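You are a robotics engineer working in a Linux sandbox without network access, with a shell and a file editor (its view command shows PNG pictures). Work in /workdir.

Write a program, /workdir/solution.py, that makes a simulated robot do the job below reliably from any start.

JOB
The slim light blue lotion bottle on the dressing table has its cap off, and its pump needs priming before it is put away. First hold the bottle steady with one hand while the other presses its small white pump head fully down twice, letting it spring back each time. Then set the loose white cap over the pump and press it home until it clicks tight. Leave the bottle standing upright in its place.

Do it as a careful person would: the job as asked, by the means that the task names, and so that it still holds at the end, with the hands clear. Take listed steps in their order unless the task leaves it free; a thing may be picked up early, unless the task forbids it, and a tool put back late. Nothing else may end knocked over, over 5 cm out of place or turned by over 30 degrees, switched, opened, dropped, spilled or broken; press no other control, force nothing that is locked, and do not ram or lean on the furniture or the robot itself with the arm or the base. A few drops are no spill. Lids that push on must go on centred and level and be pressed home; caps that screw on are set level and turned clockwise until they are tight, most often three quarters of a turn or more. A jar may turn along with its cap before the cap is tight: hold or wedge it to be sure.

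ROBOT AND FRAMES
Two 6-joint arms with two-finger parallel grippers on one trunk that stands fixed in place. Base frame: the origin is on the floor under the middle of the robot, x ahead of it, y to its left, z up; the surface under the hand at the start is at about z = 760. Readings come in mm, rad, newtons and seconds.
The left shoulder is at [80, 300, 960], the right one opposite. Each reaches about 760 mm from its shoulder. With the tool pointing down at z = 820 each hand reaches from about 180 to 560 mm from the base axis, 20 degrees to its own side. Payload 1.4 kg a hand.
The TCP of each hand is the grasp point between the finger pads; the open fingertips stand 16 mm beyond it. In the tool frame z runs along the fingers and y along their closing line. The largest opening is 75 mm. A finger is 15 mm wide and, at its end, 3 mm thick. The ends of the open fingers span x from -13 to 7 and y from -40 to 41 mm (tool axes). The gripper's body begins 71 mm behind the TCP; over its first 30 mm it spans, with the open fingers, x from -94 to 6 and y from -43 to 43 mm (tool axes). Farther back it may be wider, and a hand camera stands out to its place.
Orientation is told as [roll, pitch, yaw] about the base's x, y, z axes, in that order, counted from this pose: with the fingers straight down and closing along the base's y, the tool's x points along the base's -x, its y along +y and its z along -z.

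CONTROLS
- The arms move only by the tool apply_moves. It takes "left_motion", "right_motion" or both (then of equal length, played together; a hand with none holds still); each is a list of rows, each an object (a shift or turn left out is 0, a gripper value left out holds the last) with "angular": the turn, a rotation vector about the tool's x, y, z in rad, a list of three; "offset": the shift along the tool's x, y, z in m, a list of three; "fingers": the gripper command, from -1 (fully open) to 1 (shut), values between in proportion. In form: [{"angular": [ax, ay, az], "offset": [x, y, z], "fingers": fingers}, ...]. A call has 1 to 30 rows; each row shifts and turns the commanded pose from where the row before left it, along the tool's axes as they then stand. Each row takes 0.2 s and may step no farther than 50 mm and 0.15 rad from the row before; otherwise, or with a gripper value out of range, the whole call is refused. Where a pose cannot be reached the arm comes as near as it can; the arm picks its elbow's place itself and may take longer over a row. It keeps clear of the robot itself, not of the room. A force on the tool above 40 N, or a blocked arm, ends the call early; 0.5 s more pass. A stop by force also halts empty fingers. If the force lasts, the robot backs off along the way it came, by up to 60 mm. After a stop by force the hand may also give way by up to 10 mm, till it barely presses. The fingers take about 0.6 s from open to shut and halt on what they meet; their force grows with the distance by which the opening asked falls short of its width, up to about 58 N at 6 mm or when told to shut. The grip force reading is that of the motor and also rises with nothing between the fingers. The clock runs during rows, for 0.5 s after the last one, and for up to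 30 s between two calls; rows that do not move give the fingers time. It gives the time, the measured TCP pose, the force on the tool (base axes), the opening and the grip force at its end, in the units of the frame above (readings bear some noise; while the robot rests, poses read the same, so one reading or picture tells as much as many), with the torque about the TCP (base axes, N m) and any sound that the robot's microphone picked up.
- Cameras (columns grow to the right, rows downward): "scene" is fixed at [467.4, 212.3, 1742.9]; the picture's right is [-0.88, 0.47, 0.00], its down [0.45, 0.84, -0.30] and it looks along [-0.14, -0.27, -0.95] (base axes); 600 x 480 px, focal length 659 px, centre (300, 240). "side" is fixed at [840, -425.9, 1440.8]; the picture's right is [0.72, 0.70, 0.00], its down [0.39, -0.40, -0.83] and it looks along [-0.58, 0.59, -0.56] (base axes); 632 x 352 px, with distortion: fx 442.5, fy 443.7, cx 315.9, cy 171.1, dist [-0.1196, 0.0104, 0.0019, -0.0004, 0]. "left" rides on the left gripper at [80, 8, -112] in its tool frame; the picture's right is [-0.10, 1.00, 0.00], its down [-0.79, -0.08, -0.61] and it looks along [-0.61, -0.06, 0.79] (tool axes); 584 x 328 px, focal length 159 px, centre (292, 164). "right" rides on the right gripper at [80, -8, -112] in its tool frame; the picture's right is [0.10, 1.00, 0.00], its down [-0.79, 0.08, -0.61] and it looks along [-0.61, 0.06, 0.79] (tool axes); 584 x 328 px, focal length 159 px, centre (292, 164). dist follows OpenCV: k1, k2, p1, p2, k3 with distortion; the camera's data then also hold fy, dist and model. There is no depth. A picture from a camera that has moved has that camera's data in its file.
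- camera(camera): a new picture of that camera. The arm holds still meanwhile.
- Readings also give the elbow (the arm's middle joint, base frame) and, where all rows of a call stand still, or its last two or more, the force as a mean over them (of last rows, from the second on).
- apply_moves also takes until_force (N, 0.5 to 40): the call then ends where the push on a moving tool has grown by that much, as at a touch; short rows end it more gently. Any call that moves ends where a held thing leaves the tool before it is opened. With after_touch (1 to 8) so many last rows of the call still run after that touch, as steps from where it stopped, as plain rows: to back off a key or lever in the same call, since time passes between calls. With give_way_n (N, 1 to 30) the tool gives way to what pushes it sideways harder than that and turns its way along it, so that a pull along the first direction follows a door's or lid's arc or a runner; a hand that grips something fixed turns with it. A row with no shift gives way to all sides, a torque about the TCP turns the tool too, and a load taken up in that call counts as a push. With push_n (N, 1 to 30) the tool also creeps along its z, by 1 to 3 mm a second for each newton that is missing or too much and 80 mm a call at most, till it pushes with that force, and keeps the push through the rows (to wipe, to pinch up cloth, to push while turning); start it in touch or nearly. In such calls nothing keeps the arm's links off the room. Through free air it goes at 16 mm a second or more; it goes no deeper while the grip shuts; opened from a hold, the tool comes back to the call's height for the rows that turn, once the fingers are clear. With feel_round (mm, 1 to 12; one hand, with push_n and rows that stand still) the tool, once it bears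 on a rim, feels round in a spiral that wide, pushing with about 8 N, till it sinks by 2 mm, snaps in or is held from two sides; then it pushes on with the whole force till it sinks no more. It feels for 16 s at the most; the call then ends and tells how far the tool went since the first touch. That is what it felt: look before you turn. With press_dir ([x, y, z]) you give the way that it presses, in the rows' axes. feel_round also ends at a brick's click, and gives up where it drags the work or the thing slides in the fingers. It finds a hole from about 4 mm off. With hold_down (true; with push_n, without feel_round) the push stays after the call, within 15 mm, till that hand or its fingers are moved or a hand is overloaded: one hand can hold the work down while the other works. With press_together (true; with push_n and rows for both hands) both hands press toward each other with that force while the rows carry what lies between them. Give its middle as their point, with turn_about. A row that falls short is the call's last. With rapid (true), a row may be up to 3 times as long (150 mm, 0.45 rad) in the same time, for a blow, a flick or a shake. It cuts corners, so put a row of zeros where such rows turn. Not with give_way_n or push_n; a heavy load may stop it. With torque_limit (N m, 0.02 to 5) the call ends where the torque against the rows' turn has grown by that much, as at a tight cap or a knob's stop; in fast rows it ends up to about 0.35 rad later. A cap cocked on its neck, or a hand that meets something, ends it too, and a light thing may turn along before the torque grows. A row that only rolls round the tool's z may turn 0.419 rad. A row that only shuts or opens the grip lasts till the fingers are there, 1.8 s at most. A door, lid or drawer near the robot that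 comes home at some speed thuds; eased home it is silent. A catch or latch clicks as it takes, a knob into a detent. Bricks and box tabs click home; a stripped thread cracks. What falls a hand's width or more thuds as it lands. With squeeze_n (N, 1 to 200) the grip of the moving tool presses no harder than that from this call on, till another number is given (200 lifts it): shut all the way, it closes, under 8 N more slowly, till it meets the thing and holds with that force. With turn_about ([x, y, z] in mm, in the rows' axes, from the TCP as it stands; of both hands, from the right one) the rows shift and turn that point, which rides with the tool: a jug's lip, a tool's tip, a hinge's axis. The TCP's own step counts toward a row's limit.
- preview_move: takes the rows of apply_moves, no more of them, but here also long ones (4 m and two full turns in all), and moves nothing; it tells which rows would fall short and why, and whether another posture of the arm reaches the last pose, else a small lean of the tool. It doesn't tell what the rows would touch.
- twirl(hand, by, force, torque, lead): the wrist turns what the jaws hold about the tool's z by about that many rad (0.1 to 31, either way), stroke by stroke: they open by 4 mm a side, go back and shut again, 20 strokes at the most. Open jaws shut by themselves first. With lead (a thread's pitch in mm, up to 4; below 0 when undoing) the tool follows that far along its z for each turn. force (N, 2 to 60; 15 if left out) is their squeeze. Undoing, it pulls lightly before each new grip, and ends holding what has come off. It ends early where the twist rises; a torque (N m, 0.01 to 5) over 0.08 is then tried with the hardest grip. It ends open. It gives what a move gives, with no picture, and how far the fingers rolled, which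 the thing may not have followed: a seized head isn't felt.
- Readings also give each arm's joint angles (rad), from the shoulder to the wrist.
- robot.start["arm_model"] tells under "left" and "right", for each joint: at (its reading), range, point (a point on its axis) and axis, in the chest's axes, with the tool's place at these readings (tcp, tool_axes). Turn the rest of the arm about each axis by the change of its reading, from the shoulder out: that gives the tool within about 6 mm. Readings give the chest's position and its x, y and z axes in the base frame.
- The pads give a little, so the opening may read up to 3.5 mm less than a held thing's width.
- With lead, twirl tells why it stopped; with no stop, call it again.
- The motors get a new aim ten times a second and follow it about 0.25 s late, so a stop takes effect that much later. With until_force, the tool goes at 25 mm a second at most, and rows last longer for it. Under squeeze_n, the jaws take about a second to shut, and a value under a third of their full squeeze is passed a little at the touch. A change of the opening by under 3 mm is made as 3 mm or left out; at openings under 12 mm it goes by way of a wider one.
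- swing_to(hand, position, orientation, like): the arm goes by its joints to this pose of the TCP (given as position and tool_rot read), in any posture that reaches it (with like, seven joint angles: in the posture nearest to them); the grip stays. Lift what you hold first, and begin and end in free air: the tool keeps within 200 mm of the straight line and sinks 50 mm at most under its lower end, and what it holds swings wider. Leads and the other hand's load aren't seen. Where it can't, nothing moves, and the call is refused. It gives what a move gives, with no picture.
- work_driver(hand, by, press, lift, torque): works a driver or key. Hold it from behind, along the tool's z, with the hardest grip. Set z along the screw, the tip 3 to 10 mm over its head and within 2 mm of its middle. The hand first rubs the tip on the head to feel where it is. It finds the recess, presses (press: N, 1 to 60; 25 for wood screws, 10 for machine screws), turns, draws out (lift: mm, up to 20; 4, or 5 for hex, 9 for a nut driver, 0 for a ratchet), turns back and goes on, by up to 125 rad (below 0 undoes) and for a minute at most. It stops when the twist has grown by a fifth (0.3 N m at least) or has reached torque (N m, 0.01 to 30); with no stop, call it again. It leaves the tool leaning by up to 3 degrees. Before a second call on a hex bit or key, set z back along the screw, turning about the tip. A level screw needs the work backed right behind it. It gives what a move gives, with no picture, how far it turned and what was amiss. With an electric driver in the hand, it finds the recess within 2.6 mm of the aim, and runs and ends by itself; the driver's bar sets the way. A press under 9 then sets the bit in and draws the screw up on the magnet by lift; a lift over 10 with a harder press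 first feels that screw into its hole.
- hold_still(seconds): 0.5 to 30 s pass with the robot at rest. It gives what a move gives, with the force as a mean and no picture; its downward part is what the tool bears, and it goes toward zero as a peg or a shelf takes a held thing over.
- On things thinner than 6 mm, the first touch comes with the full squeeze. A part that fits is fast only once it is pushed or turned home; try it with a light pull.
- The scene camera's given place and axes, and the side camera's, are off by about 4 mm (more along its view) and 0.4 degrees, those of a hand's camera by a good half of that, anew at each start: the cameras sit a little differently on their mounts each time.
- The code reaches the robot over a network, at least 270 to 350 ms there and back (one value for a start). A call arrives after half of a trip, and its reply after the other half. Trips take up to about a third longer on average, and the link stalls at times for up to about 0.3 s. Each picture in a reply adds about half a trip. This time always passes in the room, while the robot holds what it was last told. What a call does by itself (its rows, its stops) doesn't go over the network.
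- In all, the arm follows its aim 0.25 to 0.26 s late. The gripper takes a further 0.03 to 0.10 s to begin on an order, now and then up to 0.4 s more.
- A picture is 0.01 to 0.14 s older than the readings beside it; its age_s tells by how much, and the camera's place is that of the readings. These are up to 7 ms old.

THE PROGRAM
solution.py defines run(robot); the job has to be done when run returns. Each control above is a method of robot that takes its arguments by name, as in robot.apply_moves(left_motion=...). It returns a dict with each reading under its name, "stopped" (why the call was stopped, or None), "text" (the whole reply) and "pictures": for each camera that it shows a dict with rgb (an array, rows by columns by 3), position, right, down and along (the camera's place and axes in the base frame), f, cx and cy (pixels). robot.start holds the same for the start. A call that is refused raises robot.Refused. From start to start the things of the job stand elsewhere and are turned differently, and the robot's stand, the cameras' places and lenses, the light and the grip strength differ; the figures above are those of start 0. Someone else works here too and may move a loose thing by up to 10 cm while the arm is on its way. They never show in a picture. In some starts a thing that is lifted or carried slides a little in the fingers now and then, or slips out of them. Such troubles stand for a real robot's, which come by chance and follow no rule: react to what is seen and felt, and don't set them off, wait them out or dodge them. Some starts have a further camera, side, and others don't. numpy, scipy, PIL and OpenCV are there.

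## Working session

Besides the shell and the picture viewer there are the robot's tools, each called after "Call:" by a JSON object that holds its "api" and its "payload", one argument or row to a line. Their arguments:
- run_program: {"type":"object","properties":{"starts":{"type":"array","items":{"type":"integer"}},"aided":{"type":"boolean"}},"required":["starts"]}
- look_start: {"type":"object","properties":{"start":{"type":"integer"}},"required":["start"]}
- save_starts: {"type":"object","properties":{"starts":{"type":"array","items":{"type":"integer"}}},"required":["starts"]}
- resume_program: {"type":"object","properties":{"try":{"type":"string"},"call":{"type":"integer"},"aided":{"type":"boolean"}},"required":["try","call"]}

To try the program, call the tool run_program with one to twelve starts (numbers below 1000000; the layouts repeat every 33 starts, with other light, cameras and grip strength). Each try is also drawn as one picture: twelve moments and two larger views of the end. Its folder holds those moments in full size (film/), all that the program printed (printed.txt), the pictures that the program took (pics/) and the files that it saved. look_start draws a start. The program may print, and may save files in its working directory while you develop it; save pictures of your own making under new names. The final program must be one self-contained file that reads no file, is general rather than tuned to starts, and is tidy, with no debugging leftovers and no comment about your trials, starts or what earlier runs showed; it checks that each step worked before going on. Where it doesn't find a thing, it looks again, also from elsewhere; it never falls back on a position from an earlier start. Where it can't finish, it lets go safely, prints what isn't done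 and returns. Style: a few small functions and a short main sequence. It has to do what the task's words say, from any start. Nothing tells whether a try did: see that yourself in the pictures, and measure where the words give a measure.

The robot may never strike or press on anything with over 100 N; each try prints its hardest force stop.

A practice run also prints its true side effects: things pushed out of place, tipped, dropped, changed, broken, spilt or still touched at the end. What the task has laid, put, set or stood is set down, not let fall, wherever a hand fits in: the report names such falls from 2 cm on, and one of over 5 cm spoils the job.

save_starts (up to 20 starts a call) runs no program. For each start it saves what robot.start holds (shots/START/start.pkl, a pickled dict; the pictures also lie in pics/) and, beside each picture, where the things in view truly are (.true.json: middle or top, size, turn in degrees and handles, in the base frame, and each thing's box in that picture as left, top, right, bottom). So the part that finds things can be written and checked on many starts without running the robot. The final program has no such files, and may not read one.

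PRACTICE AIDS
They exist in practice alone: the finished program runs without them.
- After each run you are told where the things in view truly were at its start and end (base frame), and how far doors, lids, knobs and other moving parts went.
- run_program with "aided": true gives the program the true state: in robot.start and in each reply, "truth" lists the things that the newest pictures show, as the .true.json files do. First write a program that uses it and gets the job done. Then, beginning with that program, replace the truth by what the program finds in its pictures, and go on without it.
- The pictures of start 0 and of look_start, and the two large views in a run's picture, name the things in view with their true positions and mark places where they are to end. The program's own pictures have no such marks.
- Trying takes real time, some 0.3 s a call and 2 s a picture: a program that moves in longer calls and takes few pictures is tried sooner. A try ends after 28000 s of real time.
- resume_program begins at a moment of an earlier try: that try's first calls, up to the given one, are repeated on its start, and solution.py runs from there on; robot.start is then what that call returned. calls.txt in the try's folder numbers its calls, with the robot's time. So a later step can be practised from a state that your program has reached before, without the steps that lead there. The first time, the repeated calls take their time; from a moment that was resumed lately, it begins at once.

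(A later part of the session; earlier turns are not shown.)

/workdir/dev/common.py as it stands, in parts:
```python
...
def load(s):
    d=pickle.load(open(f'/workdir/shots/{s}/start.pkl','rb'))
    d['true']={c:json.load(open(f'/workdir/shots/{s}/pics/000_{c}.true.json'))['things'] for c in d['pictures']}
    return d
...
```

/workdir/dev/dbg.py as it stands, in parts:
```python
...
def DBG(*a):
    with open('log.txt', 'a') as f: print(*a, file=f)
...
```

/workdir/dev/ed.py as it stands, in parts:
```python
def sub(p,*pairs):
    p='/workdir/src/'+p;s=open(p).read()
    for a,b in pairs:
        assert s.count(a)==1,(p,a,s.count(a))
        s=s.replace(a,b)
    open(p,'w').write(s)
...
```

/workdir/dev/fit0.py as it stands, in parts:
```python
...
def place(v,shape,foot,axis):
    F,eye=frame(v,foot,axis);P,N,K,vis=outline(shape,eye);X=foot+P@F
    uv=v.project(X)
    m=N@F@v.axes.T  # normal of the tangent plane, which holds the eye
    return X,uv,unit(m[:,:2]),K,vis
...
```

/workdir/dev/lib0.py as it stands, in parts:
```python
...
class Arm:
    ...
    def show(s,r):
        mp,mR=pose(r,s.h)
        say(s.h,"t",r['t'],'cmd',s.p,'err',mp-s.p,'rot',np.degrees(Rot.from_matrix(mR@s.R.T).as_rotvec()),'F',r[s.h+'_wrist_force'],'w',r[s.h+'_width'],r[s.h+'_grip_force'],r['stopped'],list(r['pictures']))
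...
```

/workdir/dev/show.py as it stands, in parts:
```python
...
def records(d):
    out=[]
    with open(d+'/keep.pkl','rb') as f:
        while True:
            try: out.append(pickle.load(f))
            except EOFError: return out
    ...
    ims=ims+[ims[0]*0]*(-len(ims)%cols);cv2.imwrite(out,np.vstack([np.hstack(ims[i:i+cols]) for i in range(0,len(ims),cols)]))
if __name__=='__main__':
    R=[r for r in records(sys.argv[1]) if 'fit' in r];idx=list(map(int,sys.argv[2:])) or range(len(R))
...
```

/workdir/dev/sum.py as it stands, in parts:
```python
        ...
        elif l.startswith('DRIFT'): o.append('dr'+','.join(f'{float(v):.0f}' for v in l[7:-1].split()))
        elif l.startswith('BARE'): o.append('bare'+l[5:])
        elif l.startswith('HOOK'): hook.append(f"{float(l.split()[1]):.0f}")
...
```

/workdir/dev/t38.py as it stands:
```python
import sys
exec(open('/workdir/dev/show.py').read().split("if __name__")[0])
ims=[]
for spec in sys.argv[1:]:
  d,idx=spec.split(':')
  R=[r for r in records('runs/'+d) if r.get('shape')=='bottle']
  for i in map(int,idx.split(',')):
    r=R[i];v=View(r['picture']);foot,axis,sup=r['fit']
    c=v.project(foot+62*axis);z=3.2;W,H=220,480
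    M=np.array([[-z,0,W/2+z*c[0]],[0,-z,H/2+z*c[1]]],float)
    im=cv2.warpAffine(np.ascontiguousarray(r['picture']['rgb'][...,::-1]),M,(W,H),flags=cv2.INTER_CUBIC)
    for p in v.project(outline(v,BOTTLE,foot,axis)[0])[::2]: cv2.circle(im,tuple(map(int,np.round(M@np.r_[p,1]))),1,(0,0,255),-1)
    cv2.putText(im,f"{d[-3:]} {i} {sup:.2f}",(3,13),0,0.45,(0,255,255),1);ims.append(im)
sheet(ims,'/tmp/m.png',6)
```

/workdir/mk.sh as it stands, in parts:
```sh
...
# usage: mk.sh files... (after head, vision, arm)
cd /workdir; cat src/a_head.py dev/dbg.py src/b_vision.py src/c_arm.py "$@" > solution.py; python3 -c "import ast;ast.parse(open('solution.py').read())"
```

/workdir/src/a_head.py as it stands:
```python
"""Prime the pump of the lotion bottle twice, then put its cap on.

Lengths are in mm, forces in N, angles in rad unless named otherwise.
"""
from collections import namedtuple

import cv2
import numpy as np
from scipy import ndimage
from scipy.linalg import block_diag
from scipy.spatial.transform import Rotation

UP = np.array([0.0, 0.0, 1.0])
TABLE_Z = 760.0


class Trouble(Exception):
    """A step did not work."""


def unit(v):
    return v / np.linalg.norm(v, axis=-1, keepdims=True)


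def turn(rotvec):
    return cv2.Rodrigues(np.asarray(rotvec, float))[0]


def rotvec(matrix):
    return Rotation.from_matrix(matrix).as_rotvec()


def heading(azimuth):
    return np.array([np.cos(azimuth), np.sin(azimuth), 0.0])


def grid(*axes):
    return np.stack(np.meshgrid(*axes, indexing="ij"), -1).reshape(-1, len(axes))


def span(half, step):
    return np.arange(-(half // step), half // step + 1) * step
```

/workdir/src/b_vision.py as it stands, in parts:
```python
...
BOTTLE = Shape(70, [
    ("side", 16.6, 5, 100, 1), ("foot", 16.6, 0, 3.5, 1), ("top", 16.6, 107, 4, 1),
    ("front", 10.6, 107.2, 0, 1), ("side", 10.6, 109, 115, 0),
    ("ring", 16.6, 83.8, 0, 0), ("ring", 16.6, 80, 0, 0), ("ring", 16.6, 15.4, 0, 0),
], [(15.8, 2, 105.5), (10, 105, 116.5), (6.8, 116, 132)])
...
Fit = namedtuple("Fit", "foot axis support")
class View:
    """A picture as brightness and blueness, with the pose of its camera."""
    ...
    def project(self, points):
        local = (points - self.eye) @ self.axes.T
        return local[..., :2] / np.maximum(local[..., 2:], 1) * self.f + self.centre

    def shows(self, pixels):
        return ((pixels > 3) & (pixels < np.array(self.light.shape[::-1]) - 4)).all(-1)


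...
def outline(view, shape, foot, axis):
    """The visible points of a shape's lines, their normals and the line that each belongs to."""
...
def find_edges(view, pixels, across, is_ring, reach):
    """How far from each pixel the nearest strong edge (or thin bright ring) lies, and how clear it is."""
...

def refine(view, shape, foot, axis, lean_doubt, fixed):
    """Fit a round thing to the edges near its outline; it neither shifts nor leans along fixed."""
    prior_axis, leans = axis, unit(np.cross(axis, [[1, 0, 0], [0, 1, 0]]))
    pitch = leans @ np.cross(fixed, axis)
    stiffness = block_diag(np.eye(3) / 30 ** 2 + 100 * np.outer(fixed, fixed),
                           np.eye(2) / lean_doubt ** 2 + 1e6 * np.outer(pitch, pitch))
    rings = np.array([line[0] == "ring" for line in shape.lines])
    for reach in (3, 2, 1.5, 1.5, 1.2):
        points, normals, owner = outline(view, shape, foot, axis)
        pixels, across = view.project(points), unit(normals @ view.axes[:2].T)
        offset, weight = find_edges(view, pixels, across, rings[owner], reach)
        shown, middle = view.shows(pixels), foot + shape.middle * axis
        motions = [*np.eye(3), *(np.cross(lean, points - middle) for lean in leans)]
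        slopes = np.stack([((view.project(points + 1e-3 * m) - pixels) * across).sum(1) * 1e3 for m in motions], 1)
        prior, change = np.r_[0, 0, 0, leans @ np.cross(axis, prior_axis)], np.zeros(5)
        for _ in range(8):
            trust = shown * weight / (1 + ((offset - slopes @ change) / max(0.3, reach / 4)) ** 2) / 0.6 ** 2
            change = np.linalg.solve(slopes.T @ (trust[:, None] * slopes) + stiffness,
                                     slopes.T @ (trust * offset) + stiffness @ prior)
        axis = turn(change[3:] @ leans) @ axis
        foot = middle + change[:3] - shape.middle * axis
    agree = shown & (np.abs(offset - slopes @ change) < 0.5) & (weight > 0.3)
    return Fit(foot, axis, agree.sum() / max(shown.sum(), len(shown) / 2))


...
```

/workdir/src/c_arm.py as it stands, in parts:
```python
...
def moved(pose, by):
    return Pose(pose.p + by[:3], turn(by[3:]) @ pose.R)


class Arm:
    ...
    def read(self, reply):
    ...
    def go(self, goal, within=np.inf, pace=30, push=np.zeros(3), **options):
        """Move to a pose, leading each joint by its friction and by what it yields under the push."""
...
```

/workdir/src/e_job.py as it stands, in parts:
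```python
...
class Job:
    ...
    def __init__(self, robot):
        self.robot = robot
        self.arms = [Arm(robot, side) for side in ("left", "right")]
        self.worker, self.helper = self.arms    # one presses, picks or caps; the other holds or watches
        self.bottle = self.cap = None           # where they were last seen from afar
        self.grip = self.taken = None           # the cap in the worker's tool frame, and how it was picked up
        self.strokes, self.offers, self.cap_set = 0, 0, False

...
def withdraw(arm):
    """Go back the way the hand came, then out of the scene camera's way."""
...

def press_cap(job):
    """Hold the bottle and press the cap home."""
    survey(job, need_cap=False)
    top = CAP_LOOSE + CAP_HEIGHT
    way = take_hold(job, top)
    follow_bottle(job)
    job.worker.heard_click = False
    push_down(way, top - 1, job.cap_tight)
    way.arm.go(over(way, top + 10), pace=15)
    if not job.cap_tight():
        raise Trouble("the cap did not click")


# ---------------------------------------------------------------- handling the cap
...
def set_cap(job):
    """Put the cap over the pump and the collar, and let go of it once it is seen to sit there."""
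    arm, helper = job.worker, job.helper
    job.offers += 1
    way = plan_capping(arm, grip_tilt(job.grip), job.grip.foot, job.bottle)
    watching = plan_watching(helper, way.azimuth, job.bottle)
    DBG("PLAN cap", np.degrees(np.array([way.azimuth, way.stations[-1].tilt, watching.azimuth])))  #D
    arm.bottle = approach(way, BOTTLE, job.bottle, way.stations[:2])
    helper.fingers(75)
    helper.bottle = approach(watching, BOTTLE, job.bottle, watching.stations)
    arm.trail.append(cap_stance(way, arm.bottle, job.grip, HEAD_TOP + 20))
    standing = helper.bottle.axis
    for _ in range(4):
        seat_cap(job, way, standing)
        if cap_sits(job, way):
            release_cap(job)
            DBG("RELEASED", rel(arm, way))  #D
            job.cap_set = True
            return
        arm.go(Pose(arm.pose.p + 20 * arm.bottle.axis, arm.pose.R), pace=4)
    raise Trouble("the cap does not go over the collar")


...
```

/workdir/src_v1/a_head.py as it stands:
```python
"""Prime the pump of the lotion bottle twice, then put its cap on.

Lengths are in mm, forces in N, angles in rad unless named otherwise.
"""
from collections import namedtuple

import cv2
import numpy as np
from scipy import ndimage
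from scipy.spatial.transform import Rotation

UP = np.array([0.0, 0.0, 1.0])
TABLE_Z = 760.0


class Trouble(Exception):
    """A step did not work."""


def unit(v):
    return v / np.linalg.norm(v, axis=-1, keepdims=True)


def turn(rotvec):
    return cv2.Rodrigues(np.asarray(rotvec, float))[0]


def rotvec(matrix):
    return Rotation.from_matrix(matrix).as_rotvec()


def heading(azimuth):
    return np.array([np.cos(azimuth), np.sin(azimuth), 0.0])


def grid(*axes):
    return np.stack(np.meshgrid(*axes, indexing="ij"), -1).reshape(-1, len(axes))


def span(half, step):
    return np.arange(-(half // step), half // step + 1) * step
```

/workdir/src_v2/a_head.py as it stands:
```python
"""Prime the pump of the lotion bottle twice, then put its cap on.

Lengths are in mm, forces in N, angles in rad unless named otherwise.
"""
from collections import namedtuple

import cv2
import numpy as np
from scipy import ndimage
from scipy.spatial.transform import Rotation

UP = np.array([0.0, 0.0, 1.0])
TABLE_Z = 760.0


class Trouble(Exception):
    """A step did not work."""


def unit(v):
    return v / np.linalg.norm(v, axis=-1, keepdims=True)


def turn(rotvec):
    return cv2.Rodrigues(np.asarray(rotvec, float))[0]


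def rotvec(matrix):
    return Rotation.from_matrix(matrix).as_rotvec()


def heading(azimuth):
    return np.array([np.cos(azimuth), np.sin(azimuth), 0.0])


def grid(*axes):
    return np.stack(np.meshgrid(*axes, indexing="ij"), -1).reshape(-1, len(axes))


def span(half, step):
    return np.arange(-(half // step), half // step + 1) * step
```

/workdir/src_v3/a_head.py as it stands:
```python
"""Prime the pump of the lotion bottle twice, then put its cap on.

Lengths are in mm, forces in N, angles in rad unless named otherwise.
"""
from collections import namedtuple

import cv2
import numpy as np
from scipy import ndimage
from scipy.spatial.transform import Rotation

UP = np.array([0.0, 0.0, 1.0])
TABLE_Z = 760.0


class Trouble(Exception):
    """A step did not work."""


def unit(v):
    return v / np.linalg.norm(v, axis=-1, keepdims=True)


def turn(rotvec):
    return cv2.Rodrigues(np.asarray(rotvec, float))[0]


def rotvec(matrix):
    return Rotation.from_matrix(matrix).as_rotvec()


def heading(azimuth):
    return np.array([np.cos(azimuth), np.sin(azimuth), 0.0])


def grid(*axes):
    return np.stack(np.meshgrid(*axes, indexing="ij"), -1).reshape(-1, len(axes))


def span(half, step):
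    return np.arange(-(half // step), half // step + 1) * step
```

```bash
cd /workdir; cat > dev/t39.py <<'EOF'
import sys
exec(open('/workdir/dev/show.py').read().split("if __name__")[0])
d=sys.argv[1]
R=[r for r in records('runs/'+d) if r.get('shape')=='bottle']
np.set_printoptions(precision=1,suppress=True,linewidth=200)
for i,r in enumerate(R):
    v=View(r['picture']);foot,axis,sup=r['fit']
    T=[t for t in (r['truth'] or []) if t['name']=='face lotion bottle']
    c=np.array(T[0]['centre']) if T else np.zeros(3)
    print(i,'eye',v.eye,'d%.0f'%np.linalg.norm(v.eye-foot-70*axis),'sup %.2f'%sup,'foot',foot,'lean',np.degrees(axis[:2]),'doubt',r['doubt'],'T',c[:2]) if int(sys.argv[2])<=i<int(sys.argv[3]) else None
EOF
python3 dev/t39.py 035_start107 18 62
```

```text
18 eye [448.8 134.3 816.5] d179 sup 0.70 foot [539.2 -18.5 759.2] lean [ 0.1 -0.5] doubt 20 T [535. -17.]
19 eye [426.7 -80.9 958.7] d178 sup 0.80 foot [542.   -5.3 771.8] lean [-3.4 -0.8] doubt 8 T [535. -17.]
20 eye [448.6 134.5 816.3] d179 sup 0.69 foot [539.2 -18.7 759.2] lean [ 0.2 -0.5] doubt 8 T [535. -17.]
21 eye [425.3 -78.5 940.4] d175 sup 0.59 foot [546.9   0.1 767.2] lean [-3.1 -1.2] doubt 8 T [535. -17.]
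22 eye [448.5 134.6 816.1] d179 sup 0.66 foot [539.9 -18.4 759.3] lean [-1.  -1.2] doubt 8 T [535. -17.]
23 eye [420.2 -82.2 933.9] d172 sup 0.65 foot [544.2  -4.3 768.2] lean [-3.4 -0.8] doubt 8 T [535. -17.]
24 eye [448.4 134.9 815.9] d180 sup 0.68 foot [539.4 -18.5 763. ] lean [-0.  -0.6] doubt 8 T [535. -17.]
25 eye [425.5 -80.5 951.9] d176 sup 0.80 foot [544.1  -5.8 770.8] lean [-3.5 -0.6] doubt 8 T [535. -17.]
26 eye [448.2 135.  815.7] d180 sup 0.66 foot [540.  -18.4 759.3] lean [-1.1 -1.3] doubt 8 T [535. -17.]
27 eye [419.1 -85.  887.2] d154 sup 0.50 foot [544.7  -0.4 774.2] lean [-2.7 -2. ] doubt 8 T [535. -17.]
28 eye [447.8 135.2 815.3] d180 sup 0.68 foot [539.1 -18.7 763. ] lean [ 0.1 -0.5] doubt 8 T [535. -17.]
29 eye [417.  -85.6 896.6] d153 sup 0.68 foot [542.4  -7.  775.6] lean [-3.2 -1.1] doubt 8 T [535. -17.]
30 eye [447.7 135.3 815.1] d181 sup 0.64 foot [539.9 -18.6 759.4] lean [-1.  -1.2] doubt 8 T [535. -17.]
31 eye [415.3 -89.6 900.5] d157 sup 0.70 foot [541.6  -7.1 774.7] lean [-3.3 -1. ] doubt 8 T [535. -17.]
32 eye [447.6 135.4 815. ] d181 sup 0.65 foot [539.  -18.8 763.1] lean [ 0.1 -0.5] doubt 8 T [535. -17.]
33 eye [417.2 -87.7 890.6] d154 sup 0.57 foot [541.4  -5.6 769.8] lean [-3.2 -1.1] doubt 8 T [535. -17.]
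34 eye [447.5 135.5 814.8] d181 sup 0.70 foot [539.2 -19.1 759.4] lean [ 0.2 -0.5] doubt 8 T [535. -17.]
35 eye [417.3 -87.2 887.9] d153 sup 0.50 foot [541.6  -4.8 770.2] lean [-3.2 -1.1] doubt 8 T [535. -17.]
36 eye [447.6 135.6 814.8] d181 sup 0.69 foot [540.  -18.7 759.6] lean [-1.1 -1.2] doubt 8 T [535. -17.]
37 eye [415.6 -87.9 885.3] d152 sup 0.64 foot [540.   -5.6 771.2] lean [-3.1 -1.2] doubt 8 T [535. -17.]
38 eye [447.5 135.6 814.7] d181 sup 0.66 foot [539.9 -18.6 759.7] lean [-1.1 -1.3] doubt 8 T [535. -17.]
39 eye [416.4 -86.  882.7] d151 sup 0.55 foot [541.2  -3.9 773.5] lean [-3.3 -1. ] doubt 8 T [535. -17.]
40 eye [447.4 135.7 814.4] d181 sup 0.64 foot [538.8 -18.5 766.9] lean [-0.  -0.6] doubt 8 T [535. -17.]
41 eye [414.5 -87.3 886.4] d151 sup 0.70 foot [538.2  -5.9 771.4] lean [-2.9 -1.6] doubt 8 T [534. -18.]
42 eye [447.2 135.9 814.1] d182 sup 0.64 foot [538.5 -19.7 759.5] lean [-0.3 -0.8] doubt 8 T [534. -18.]
43 eye [416.5 -85.6 881.5] d150 sup 0.50 foot [540.   -4.7 770.1] lean [-3.2 -1.1] doubt 8 T [534. -16.]
44 eye [447.1 136.  814. ] d182 sup 0.62 foot [538.8 -18.7 767.1] lean [ 0.2 -0.5] doubt 8 T [534. -16.]
45 eye [414.  -85.5 885.9] d151 sup 0.60 foot [538.6  -3.5 774.9] lean [-3.3 -1. ] doubt 8 T [533. -17.]
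46 eye [447.  136.  813.9] d182 sup 0.55 foot [537.1 -19.6 767.2] lean [ 0.2 -0.5] doubt 8 T [533. -17.]
47 eye [414.4 -85.1 887.1] d150 sup 0.71 foot [537.6  -4.4 774. ] lean [-3.2 -1.1] doubt 8 T [533. -17.]
48 eye [446.9 136.1 813.7] d182 sup 0.60 foot [537.2 -20.  763.5] lean [ 0.1 -0.5] doubt 8 T [533. -17.]
49 eye [415.7 -84.3 884.8] d149 sup 0.75 foot [538.6  -3.9 774.2] lean [-3.2 -1.1] doubt 8 T [534. -16.]
50 eye [446.9 136.1 813.6] d182 sup 0.63 foot [538.6 -19.  763.5] lean [ 0.1 -0.6] doubt 8 T [534. -16.]
51 eye [416.4 -83.8 889. ] d148 sup 0.85 foot [538.7  -4.1 775.7] lean [-3.2 -1.1] doubt 8 T [535. -15.]
52 eye [446.8 136.  813.6] d182 sup 0.62 foot [539.8 -18.2 763.6] lean [ 0.2 -0.5] doubt 8 T [535. -15.]
53 eye [416.1 -83.5 886.7] d149 sup 0.86 foot [538.7  -2.6 775. ] lean [-3.1 -1.2] doubt 8 T [535. -14.]
54 eye [446.7 136.1 813.5] d182 sup 0.60 foot [540.  -17.6 767.5] lean [-0.1 -0.7] doubt 8 T [535. -14.]
55 eye [446.7 136.1 813.4] d182 sup 0.60 foot [542.2 -16.2 767.4] lean [ 0.3 -0.4] doubt 8 T [538. -13.]
56 eye [446.6 136.1 813.3] d182 sup 0.54 foot [545.1 -14.6 763.9] lean [-0.8 -1.1] doubt 8 T [539. -11.]
57 eye [446.6 136.1 813.3] d182 sup 0.51 foot [548.5 -11.9 767.6] lean [-1.5 -1.6] doubt 8 T [543.  -9.]
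58 eye [446.6 136.2 813.2] d182 sup 0.57 foot [552.1 -10.4 759.9] lean [-0.9 -1.2] doubt 8 T [546.  -7.]
59 eye [446.6 136.2 813.2] d182 sup 0.68 foot [555.5  -7.8 760.1] lean [-0.7 -1.1] doubt 8 T [550.  -5.]
60 eye [439.3 -72.2 915.7] d165 sup 0.50 foot [563.9   8.2 766.7] lean [-3.4 -0.8] doubt 8 T [550.  -5.]
61 eye [446.6 136.2 813.1] d182 sup 0.64 foot [555.5  -7.8 760.1] lean [-0.7 -1. ] doubt 8 T [550.  -5.]
```

```bash
cd /workdir; python3 dev/t38.py 035_start107:18,22,24,40,54,59
```

```text
(no output)
```

View /tmp/m.png

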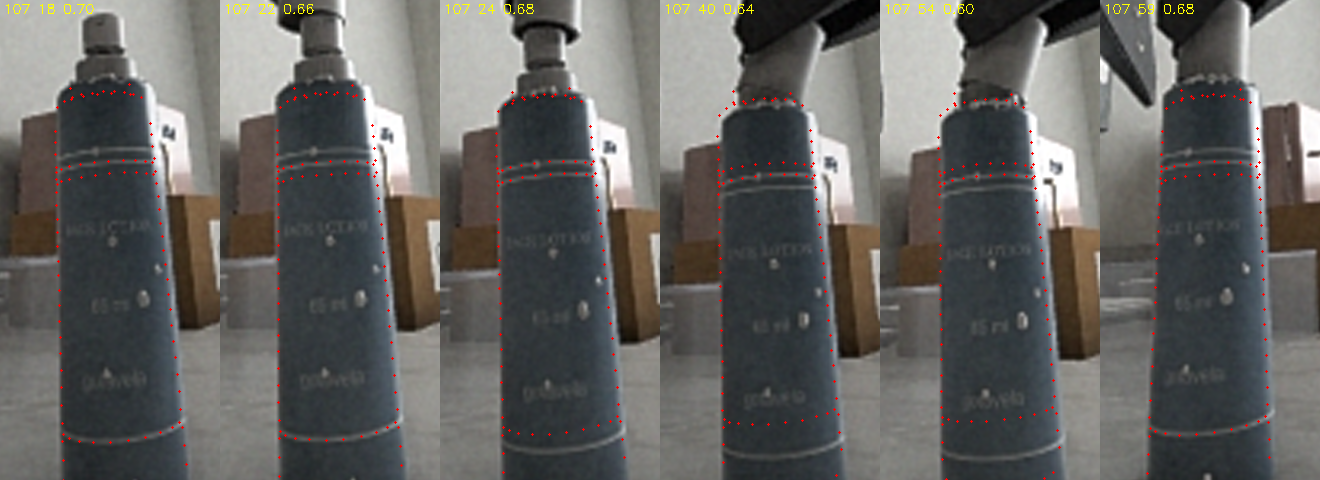

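```bash
cd /workdir; cat > dev/t40.py <<'EOF'
import sys
exec(open('/workdir/dev/show.py').read().split("if __name__")[0])
np.set_printoptions(precision=2,suppress=True,linewidth=200)
def perline(view,shape,fit):
    points,normals,owner=outline(view,shape,fit.foot,fit.axis)
    rings=np.array([l[0]=='ring' for l in shape.lines])
    px,ac=view.project(points),unit(normals@view.axes[:2].T)
    off,w=find_edges(view,px,ac,rings[owner],1.2)
    sh=view.shows(px);ok=sh&(np.abs(off)<0.5)&(w>0.3)
    return np.array([ok[owner==k].sum()/max(sh[owner==k].sum(),1) for k in range(len(shape.lines))])
if __name__=='__main__':
  d=sys.argv[1];i=int(sys.argv[2])
  R=[r for r in records('runs/'+d) if r.get('shape')=='bottle']
  r=R[i];v=View(r['picture']);f=Fit(*r['fit'])
  ray=unit(f.foot+70*f.axis-v.eye);side=unit(np.cross(ray,f.axis));frame=np.array([side,np.cross(side,ray),ray])
  for j in grid([0],span(4,2),span(18,6)):
    g=refine(v,BOTTLE,f.foot+j@frame,f.axis,r['lean_doubt'],0*ray)
    print(j,'d%.0f'%np.linalg.norm(g.foot+70*g.axis-v.eye),'z%.1f'%g.foot[2],np.degrees(g.axis[:2]).round(1),'%.2f'%g.support,perline(v,BOTTLE,g))
EOF
python3 dev/t40.py 035_start107 18
```

```text
[  0  -4 -18] d163 z756.2 [ 0.1 -1. ] 0.47 [0.58 0.   0.15 0.17 0.   0.95 0.3  0.2 ]
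[  0  -4 -12] d164 z756.6 [-1.   0.3] 0.52 [0.62 0.   0.25 0.   0.25 0.95 0.25 0.4 ]
[ 0 -4 -6] d175 z755.0 [-0.1 -0.7] 0.61 [0.77 0.67 0.5  0.67 0.25 0.6  0.35 0.3 ]
[ 0 -4  0] d177 z755.6 [ 0.  -0.8] 0.59 [0.85 0.2  0.4  0.67 0.12 0.45 0.35 0.25]
[ 0 -4  6] d182 z758.5 [ 0.6 -3.7] 0.56 [0.75 0.7  0.4  0.5  0.17 0.45 0.05 0.8 ]
[ 0 -4 12] d188 z756.9 [ 0.4 -0.6] 0.52 [0.59 0.4  0.45 0.38 0.12 0.55 0.2  0.95]
[ 0 -4 18] d188 z756.9 [ 0.3 -0.6] 0.52 [0.59 0.4  0.45 0.38 0.12 0.55 0.2  0.95]
[  0  -2 -18] d164 z756.9 [-1.6  1. ] 0.52 [0.64 0.   0.3  0.17 0.25 0.95 0.2  0.25]
[  0  -2 -12] d166 z757.2 [-1.6  0.6] 0.54 [0.69 0.   0.2  0.17 0.38 0.95 0.3  0.3 ]
[ 0 -2 -6] d170 z757.5 [-1.6 -0.9] 0.55 [0.67 0.5  0.2  0.67 0.25 0.95 0.3  0.3 ]
[ 0 -2  0] d179 z759.2 [ 0.1 -0.6] 0.69 [0.79 0.75 0.55 0.33 0.12 0.85 0.55 0.6 ]
[ 0 -2  6] d179 z759.2 [-0.  -0.2] 0.68 [0.79 0.6  0.5  0.33 0.25 0.85 0.5  0.65]
[ 0 -2 12] d179 z759.2 [ 0.1 -0.6] 0.69 [0.79 0.75 0.55 0.33 0.12 0.85 0.5  0.6 ]
[ 0 -2 18] d189 z760.5 [-1.4 -1.5] 0.50 [0.59 0.6  0.5  0.33 0.12 0.8  0.4  0.1 ]
[  0   0 -18] d162 z759.2 [ 1.6 -2.8] 0.56 [0.53 1.   0.6  0.   0.   0.9  0.65 0.35]
[  0   0 -12] d166 z760.3 [-0.1 -1.5] 0.64 [0.64 0.57 0.6  0.33 0.5  0.95 0.95 0.2 ]
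[ 0  0 -6] d176 z758.6 [-0.4 -0.2] 0.60 [0.77 0.4  0.6  0.33 0.25 0.95 0.4  0.  ]
[0 0 0] d179 z759.3 [-0.2  0.3] 0.67 [0.76 0.4  0.55 0.33 0.25 0.85 0.5  0.8 ]
[0 0 6] d179 z759.2 [-0.1  0. ] 0.67 [0.78 0.5  0.55 0.33 0.25 0.85 0.5  0.65]
[ 0  0 12] d186 z760.3 [-0.  -0.2] 0.55 [0.64 0.5  0.35 0.33 0.12 0.95 0.4  0.35]
[ 0  0 18] d191 z761.3 [-0.2  0.9] 0.53 [0.57 0.6  0.4  0.38 0.25 0.95 0.45 0.25]
[  0   2 -18] d166 z760.3 [-0.1 -1.5] 0.64 [0.65 0.57 0.6  0.33 0.5  0.95 0.95 0.2 ]
[  0   2 -12] d167 z760.4 [-0.4 -1.2] 0.63 [0.61 0.11 0.6  0.33 0.75 0.95 0.95 0.35]
[ 0  2 -6] d171 z761.6 [-2.1 -0. ] 0.69 [0.61 0.65 0.5  0.5  0.38 0.95 0.95 0.95]
[0 2 0] d175 z761.9 [ 0.  -0.7] 0.59 [0.64 0.5  0.4  0.5  0.5  0.95 0.9  0.  ]
[0 2 6] d178 z762.9 [-0.9  1. ] 0.65 [0.7  0.4  0.45 0.5  0.5  0.95 1.   0.3 ]
[ 0  2 12] d181 z763.2 [-1.5 -0.8] 0.59 [0.67 0.3  0.3  0.17 0.38 0.95 0.9  0.1 ]
[ 0  2 18] d195 z762.1 [-2.6 -0.1] 0.52 [0.58 0.45 0.44 0.5  0.12 0.75 0.6  0.25]
[  0   4 -18] d166 z760.3 [-0.2 -1.4] 0.64 [0.62 0.43 0.6  0.33 0.5  0.95 0.95 0.25]
[  0   4 -12] d171 z761.6 [-2.1 -0. ] 0.69 [0.61 0.65 0.5  0.5  0.38 0.95 0.95 0.95]
[ 0  4 -6] d171 z761.6 [-2.1 -0. ] 0.69 [0.61 0.65 0.5  0.5  0.38 0.95 0.95 0.95]
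[0 4 0] d177 z762.8 [-0.8  0.7] 0.62 [0.7  0.3  0.45 0.5  0.5  0.95 0.95 0.25]
[0 4 6] d181 z763.9 [-1.1  2.5] 0.59 [0.62 0.45 0.3  0.5  0.12 1.   1.   0.25]
[ 0  4 12] d185 z764.6 [-1.1  2.2] 0.55 [0.57 0.45 0.25 0.38 0.25 1.   1.   0.15]
[ 0  4 18] d188 z765.0 [-0.9  1.7] 0.58 [0.66 0.55 0.15 0.12 0.25 1.   1.   0.25]
```

```bash
cd /workdir; cat > dev/t41.py <<'EOF'
import sys,glob,pickle
from multiprocessing import Pool
exec(open('/workdir/dev/show.py').read().split("if __name__")[0])
def lines(view,shape,fit):
    points,normals,owner=outline(view,shape,fit.foot,fit.axis)
    rings=np.array([l[0]=='ring' for l in shape.lines])
    px,ac=view.project(points),unit(normals@view.axes[:2].T)
    off,w=find_edges(view,px,ac,rings[owner],1.2)
    return owner,view.shows(px),off,w
def work(d):
    out=[]
    R=[r for r in records(d) if r.get('shape')=='bottle']
    for i,r in enumerate(R):
        if r['doubt']==8 and i%5: continue
        v=View(r['picture']);f=Fit(*r['fit'])
        ray=unit(f.foot+70*f.axis-v.eye);side=unit(np.cross(ray,f.axis));frame=np.array([side,np.cross(side,ray),ray])
        fits=[refine(v,BOTTLE,f.foot+j@frame,f.axis,r['lean_doubt'],0*ray) for j in grid([0],span(4,2),span(12,6))]
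        out.append((d,i,r['doubt'],v.eye,tuple(f),[(tuple(g),lines(v,BOTTLE,g)) for g in fits]))
    return out
if __name__=='__main__':
    D=sorted(glob.glob('runs/035*')+glob.glob('runs/034*')+glob.glob('runs/031*')+glob.glob('runs/032*'))
    with Pool(2) as p: res=sum(p.map(work,D),[])
    pickle.dump(res,open('/tmp/t41.pkl','wb'));print(len(res))
EOF
time OMP_NUM_THREADS=1 OPENBLAS_NUM_THREADS=1 python3 dev/t41.py
```

```text
864
real	3m59.715s
user	7m23.825s
sys	0m2.257s
```

```bash
cd /workdir; cat > dev/t42.py <<'EOF'
import pickle,numpy as np
np.set_printoptions(precision=2,suppress=True,linewidth=200)
res=pickle.load(open('/tmp/t41.pkl','rb'))
def per(L,th=0.3):
    o,sh,off,w=L;ok=sh&(np.abs(off)<0.5)&(w>th)
    return np.array([ok[o==k].sum()/max(sh[o==k].sum(),1) for k in range(8)])
def m0(g,L): return g[2]
def mk(rw,soft):
    def m(g,L):
        o,sh,off,w=L;ok=sh&(np.abs(off)<0.5)&(w>0.3)
        W=np.where(o>=5,rw,1.0)
        return (W*ok*(w if soft else 1)).sum()/max((W*sh).sum(),W.sum()/2)
    return m
M={'cur':m0,'r2':mk(2,0),'r1s':mk(1,1),'r2s':mk(2,1),'r3s':mk(3,1)}
ref='r2s'
for name,m in M.items():
    bad=0;diff=[]
    for d,i,doubt,eye,f,F in res:
        b=max(F,key=lambda x:m(*x));r=max(F,key=lambda x:M[ref](*x))
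        top=lambda g:g[0]+107*g[1]
        ray=(top(r[0])-eye);ray/=np.linalg.norm(ray)
        e=top(b[0])-top(r[0]);ee=np.linalg.norm(e-ray*(e@ray))
        if ee>2 or abs(e@ray)>5: diff.append((d[5:],i,doubt,round(ee,1),round(e@ray,1),per(b[1])[[0,2,5,6,7]],per(r[1])[[0,2,5,6,7]]))
    print(name,len(diff))
    if name=='cur':
        for x in diff[:40]: print('  ',*x)
EOF
python3 dev/t42.py
```

```text
cur 9
   032_start102 43 20 3.0 2.1 [1.   0.2  0.65 0.   0.7 ] [0.78 0.12 0.7  0.7  0.7 ]
   032_start104 45 12 3.2 2.9 [0.9  0.5  0.75 0.35 0.7 ] [0.83 0.12 0.75 0.75 0.75]
   034_start101 30 8 0.7 -5.7 [0.81 0.56 0.85 0.95 0.45] [0.6  0.3  0.9  0.95 0.95]
   035_start107 18 20 5.7 8.1 [0.79 0.55 0.85 0.55 0.6 ] [0.61 0.5  0.95 0.95 0.95]
   035_start107 30 8 5.2 8.5 [0.74 0.55 0.85 0.15 0.9 ] [0.6 0.4 0.9 1.  0.9]
   035_start107 40 8 3.1 5.6 [0.79 0.7  0.95 0.9  0.5 ] [0.6  0.45 0.9  0.95 0.95]
   035_start107 50 8 6.0 8.6 [0.8  0.75 0.95 0.5  0.6 ] [0.65 0.45 0.85 1.   0.9 ]
   035_start121 16 40 1.1 -8.6 [0.95 0.38 0.6  0.55 0.15] [0.88 0.25 0.65 0.75 0.45]
   035_start121 17 40 0.7 -6.0 [0.81 0.38 0.45 0.4  0.3 ] [0.74 0.12 0.4  0.45 0.65]
r2 0
r1s 7
r2s 0
r3s 0
```

```bash
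cd /workdir; cat > /tmp/e.py <<'EOF'
exec(open('/workdir/dev/ed.py').read())
sub('b_vision.py',("""    return Fit(foot, axis, agree.sum() / max(shown.sum(), len(shown) / 2))""",
"""    votes = 1 + rings[owner]    # a highlight can fake an outline, but not a ring
    return Fit(foot, axis, votes[agree].sum() / max(votes[shown].sum(), votes.sum() / 2))"""))
sub('e_job.py',("""        self.grip = self.taken = None           # the cap""","""        self.place = None                       # where the bottle stood before the capping
        self.grip = self.taken = None           # the cap"""),
("""def press_cap(job):""",'''def slide_back(job):
    """Take the held bottle back to its place if the capping has pushed it off."""
    arm, shift = job.helper, np.r_[job.place.foot - job.bottle.foot, 0, 0, 0]
    trail = [moved(pose, shift) for pose in arm.trail]
    DBG("SLID", shift[:2])  #D
    if np.linalg.norm(shift) > 10 and all(map(arm.reaches, trail)):
        withdraw(job.worker)
        arm.go(moved(arm.pose, shift), pace=5)
        arm.trail = trail


def press_cap(job):'''),
("""        raise Trouble("the cap did not click")
""","""        raise Trouble("the cap did not click")
    slide_back(job)
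"""),
("""    job.offers += 1
""","""    job.offers, job.place = job.offers + 1, job.place or job.bottle
"""))
EOF
python3 /tmp/e.py; ./mk.sh src/d_plan.py src/e_job.py
sed -i "s/        elif l.startswith('BARE')/        elif l.startswith('SLID'): o.append('slid'+l[5:])\n        elif l.startswith('BARE')/" dev/sum.py
python3 - <<'EOF'
import pickle,numpy as np
res=pickle.load(open('/tmp/t41.pkl','rb'))
def m(g,L):
    o,sh,off,w=L;ok=sh&(np.abs(off)<0.5)&(w>0.3);W=np.where(o>=5,2,1.0)
    return (W*ok).sum()/max((W*sh).sum(),W.sum()/2)
for db in (40,20,15,12,10,8,5):
    a=np.array([(max(m(*x) for x in F),max(x[0][2] for x in F)) for d,i,doubt,eye,f,F in res if doubt==db])
    print(db,len(a),np.percentile(a,[0,5,50],axis=0).T.round(2).tolist())
EOF
```

```text
40 207 [[0.58, 0.74, 0.84], [0.62, 0.76, 0.84]]
20 152 [[0.61, 0.72, 0.84], [0.66, 0.7, 0.82]]
15 28 [[0.78, 0.78, 0.84], [0.76, 0.77, 0.84]]
12 62 [[0.58, 0.68, 0.81], [0.63, 0.67, 0.8]]
10 60 [[0.67, 0.74, 0.84], [0.68, 0.71, 0.83]]
8 276 [[0.68, 0.72, 0.85], [0.65, 0.69, 0.82]]
5 79 [[0.65, 0.72, 0.82], [0.62, 0.69, 0.82]]
```

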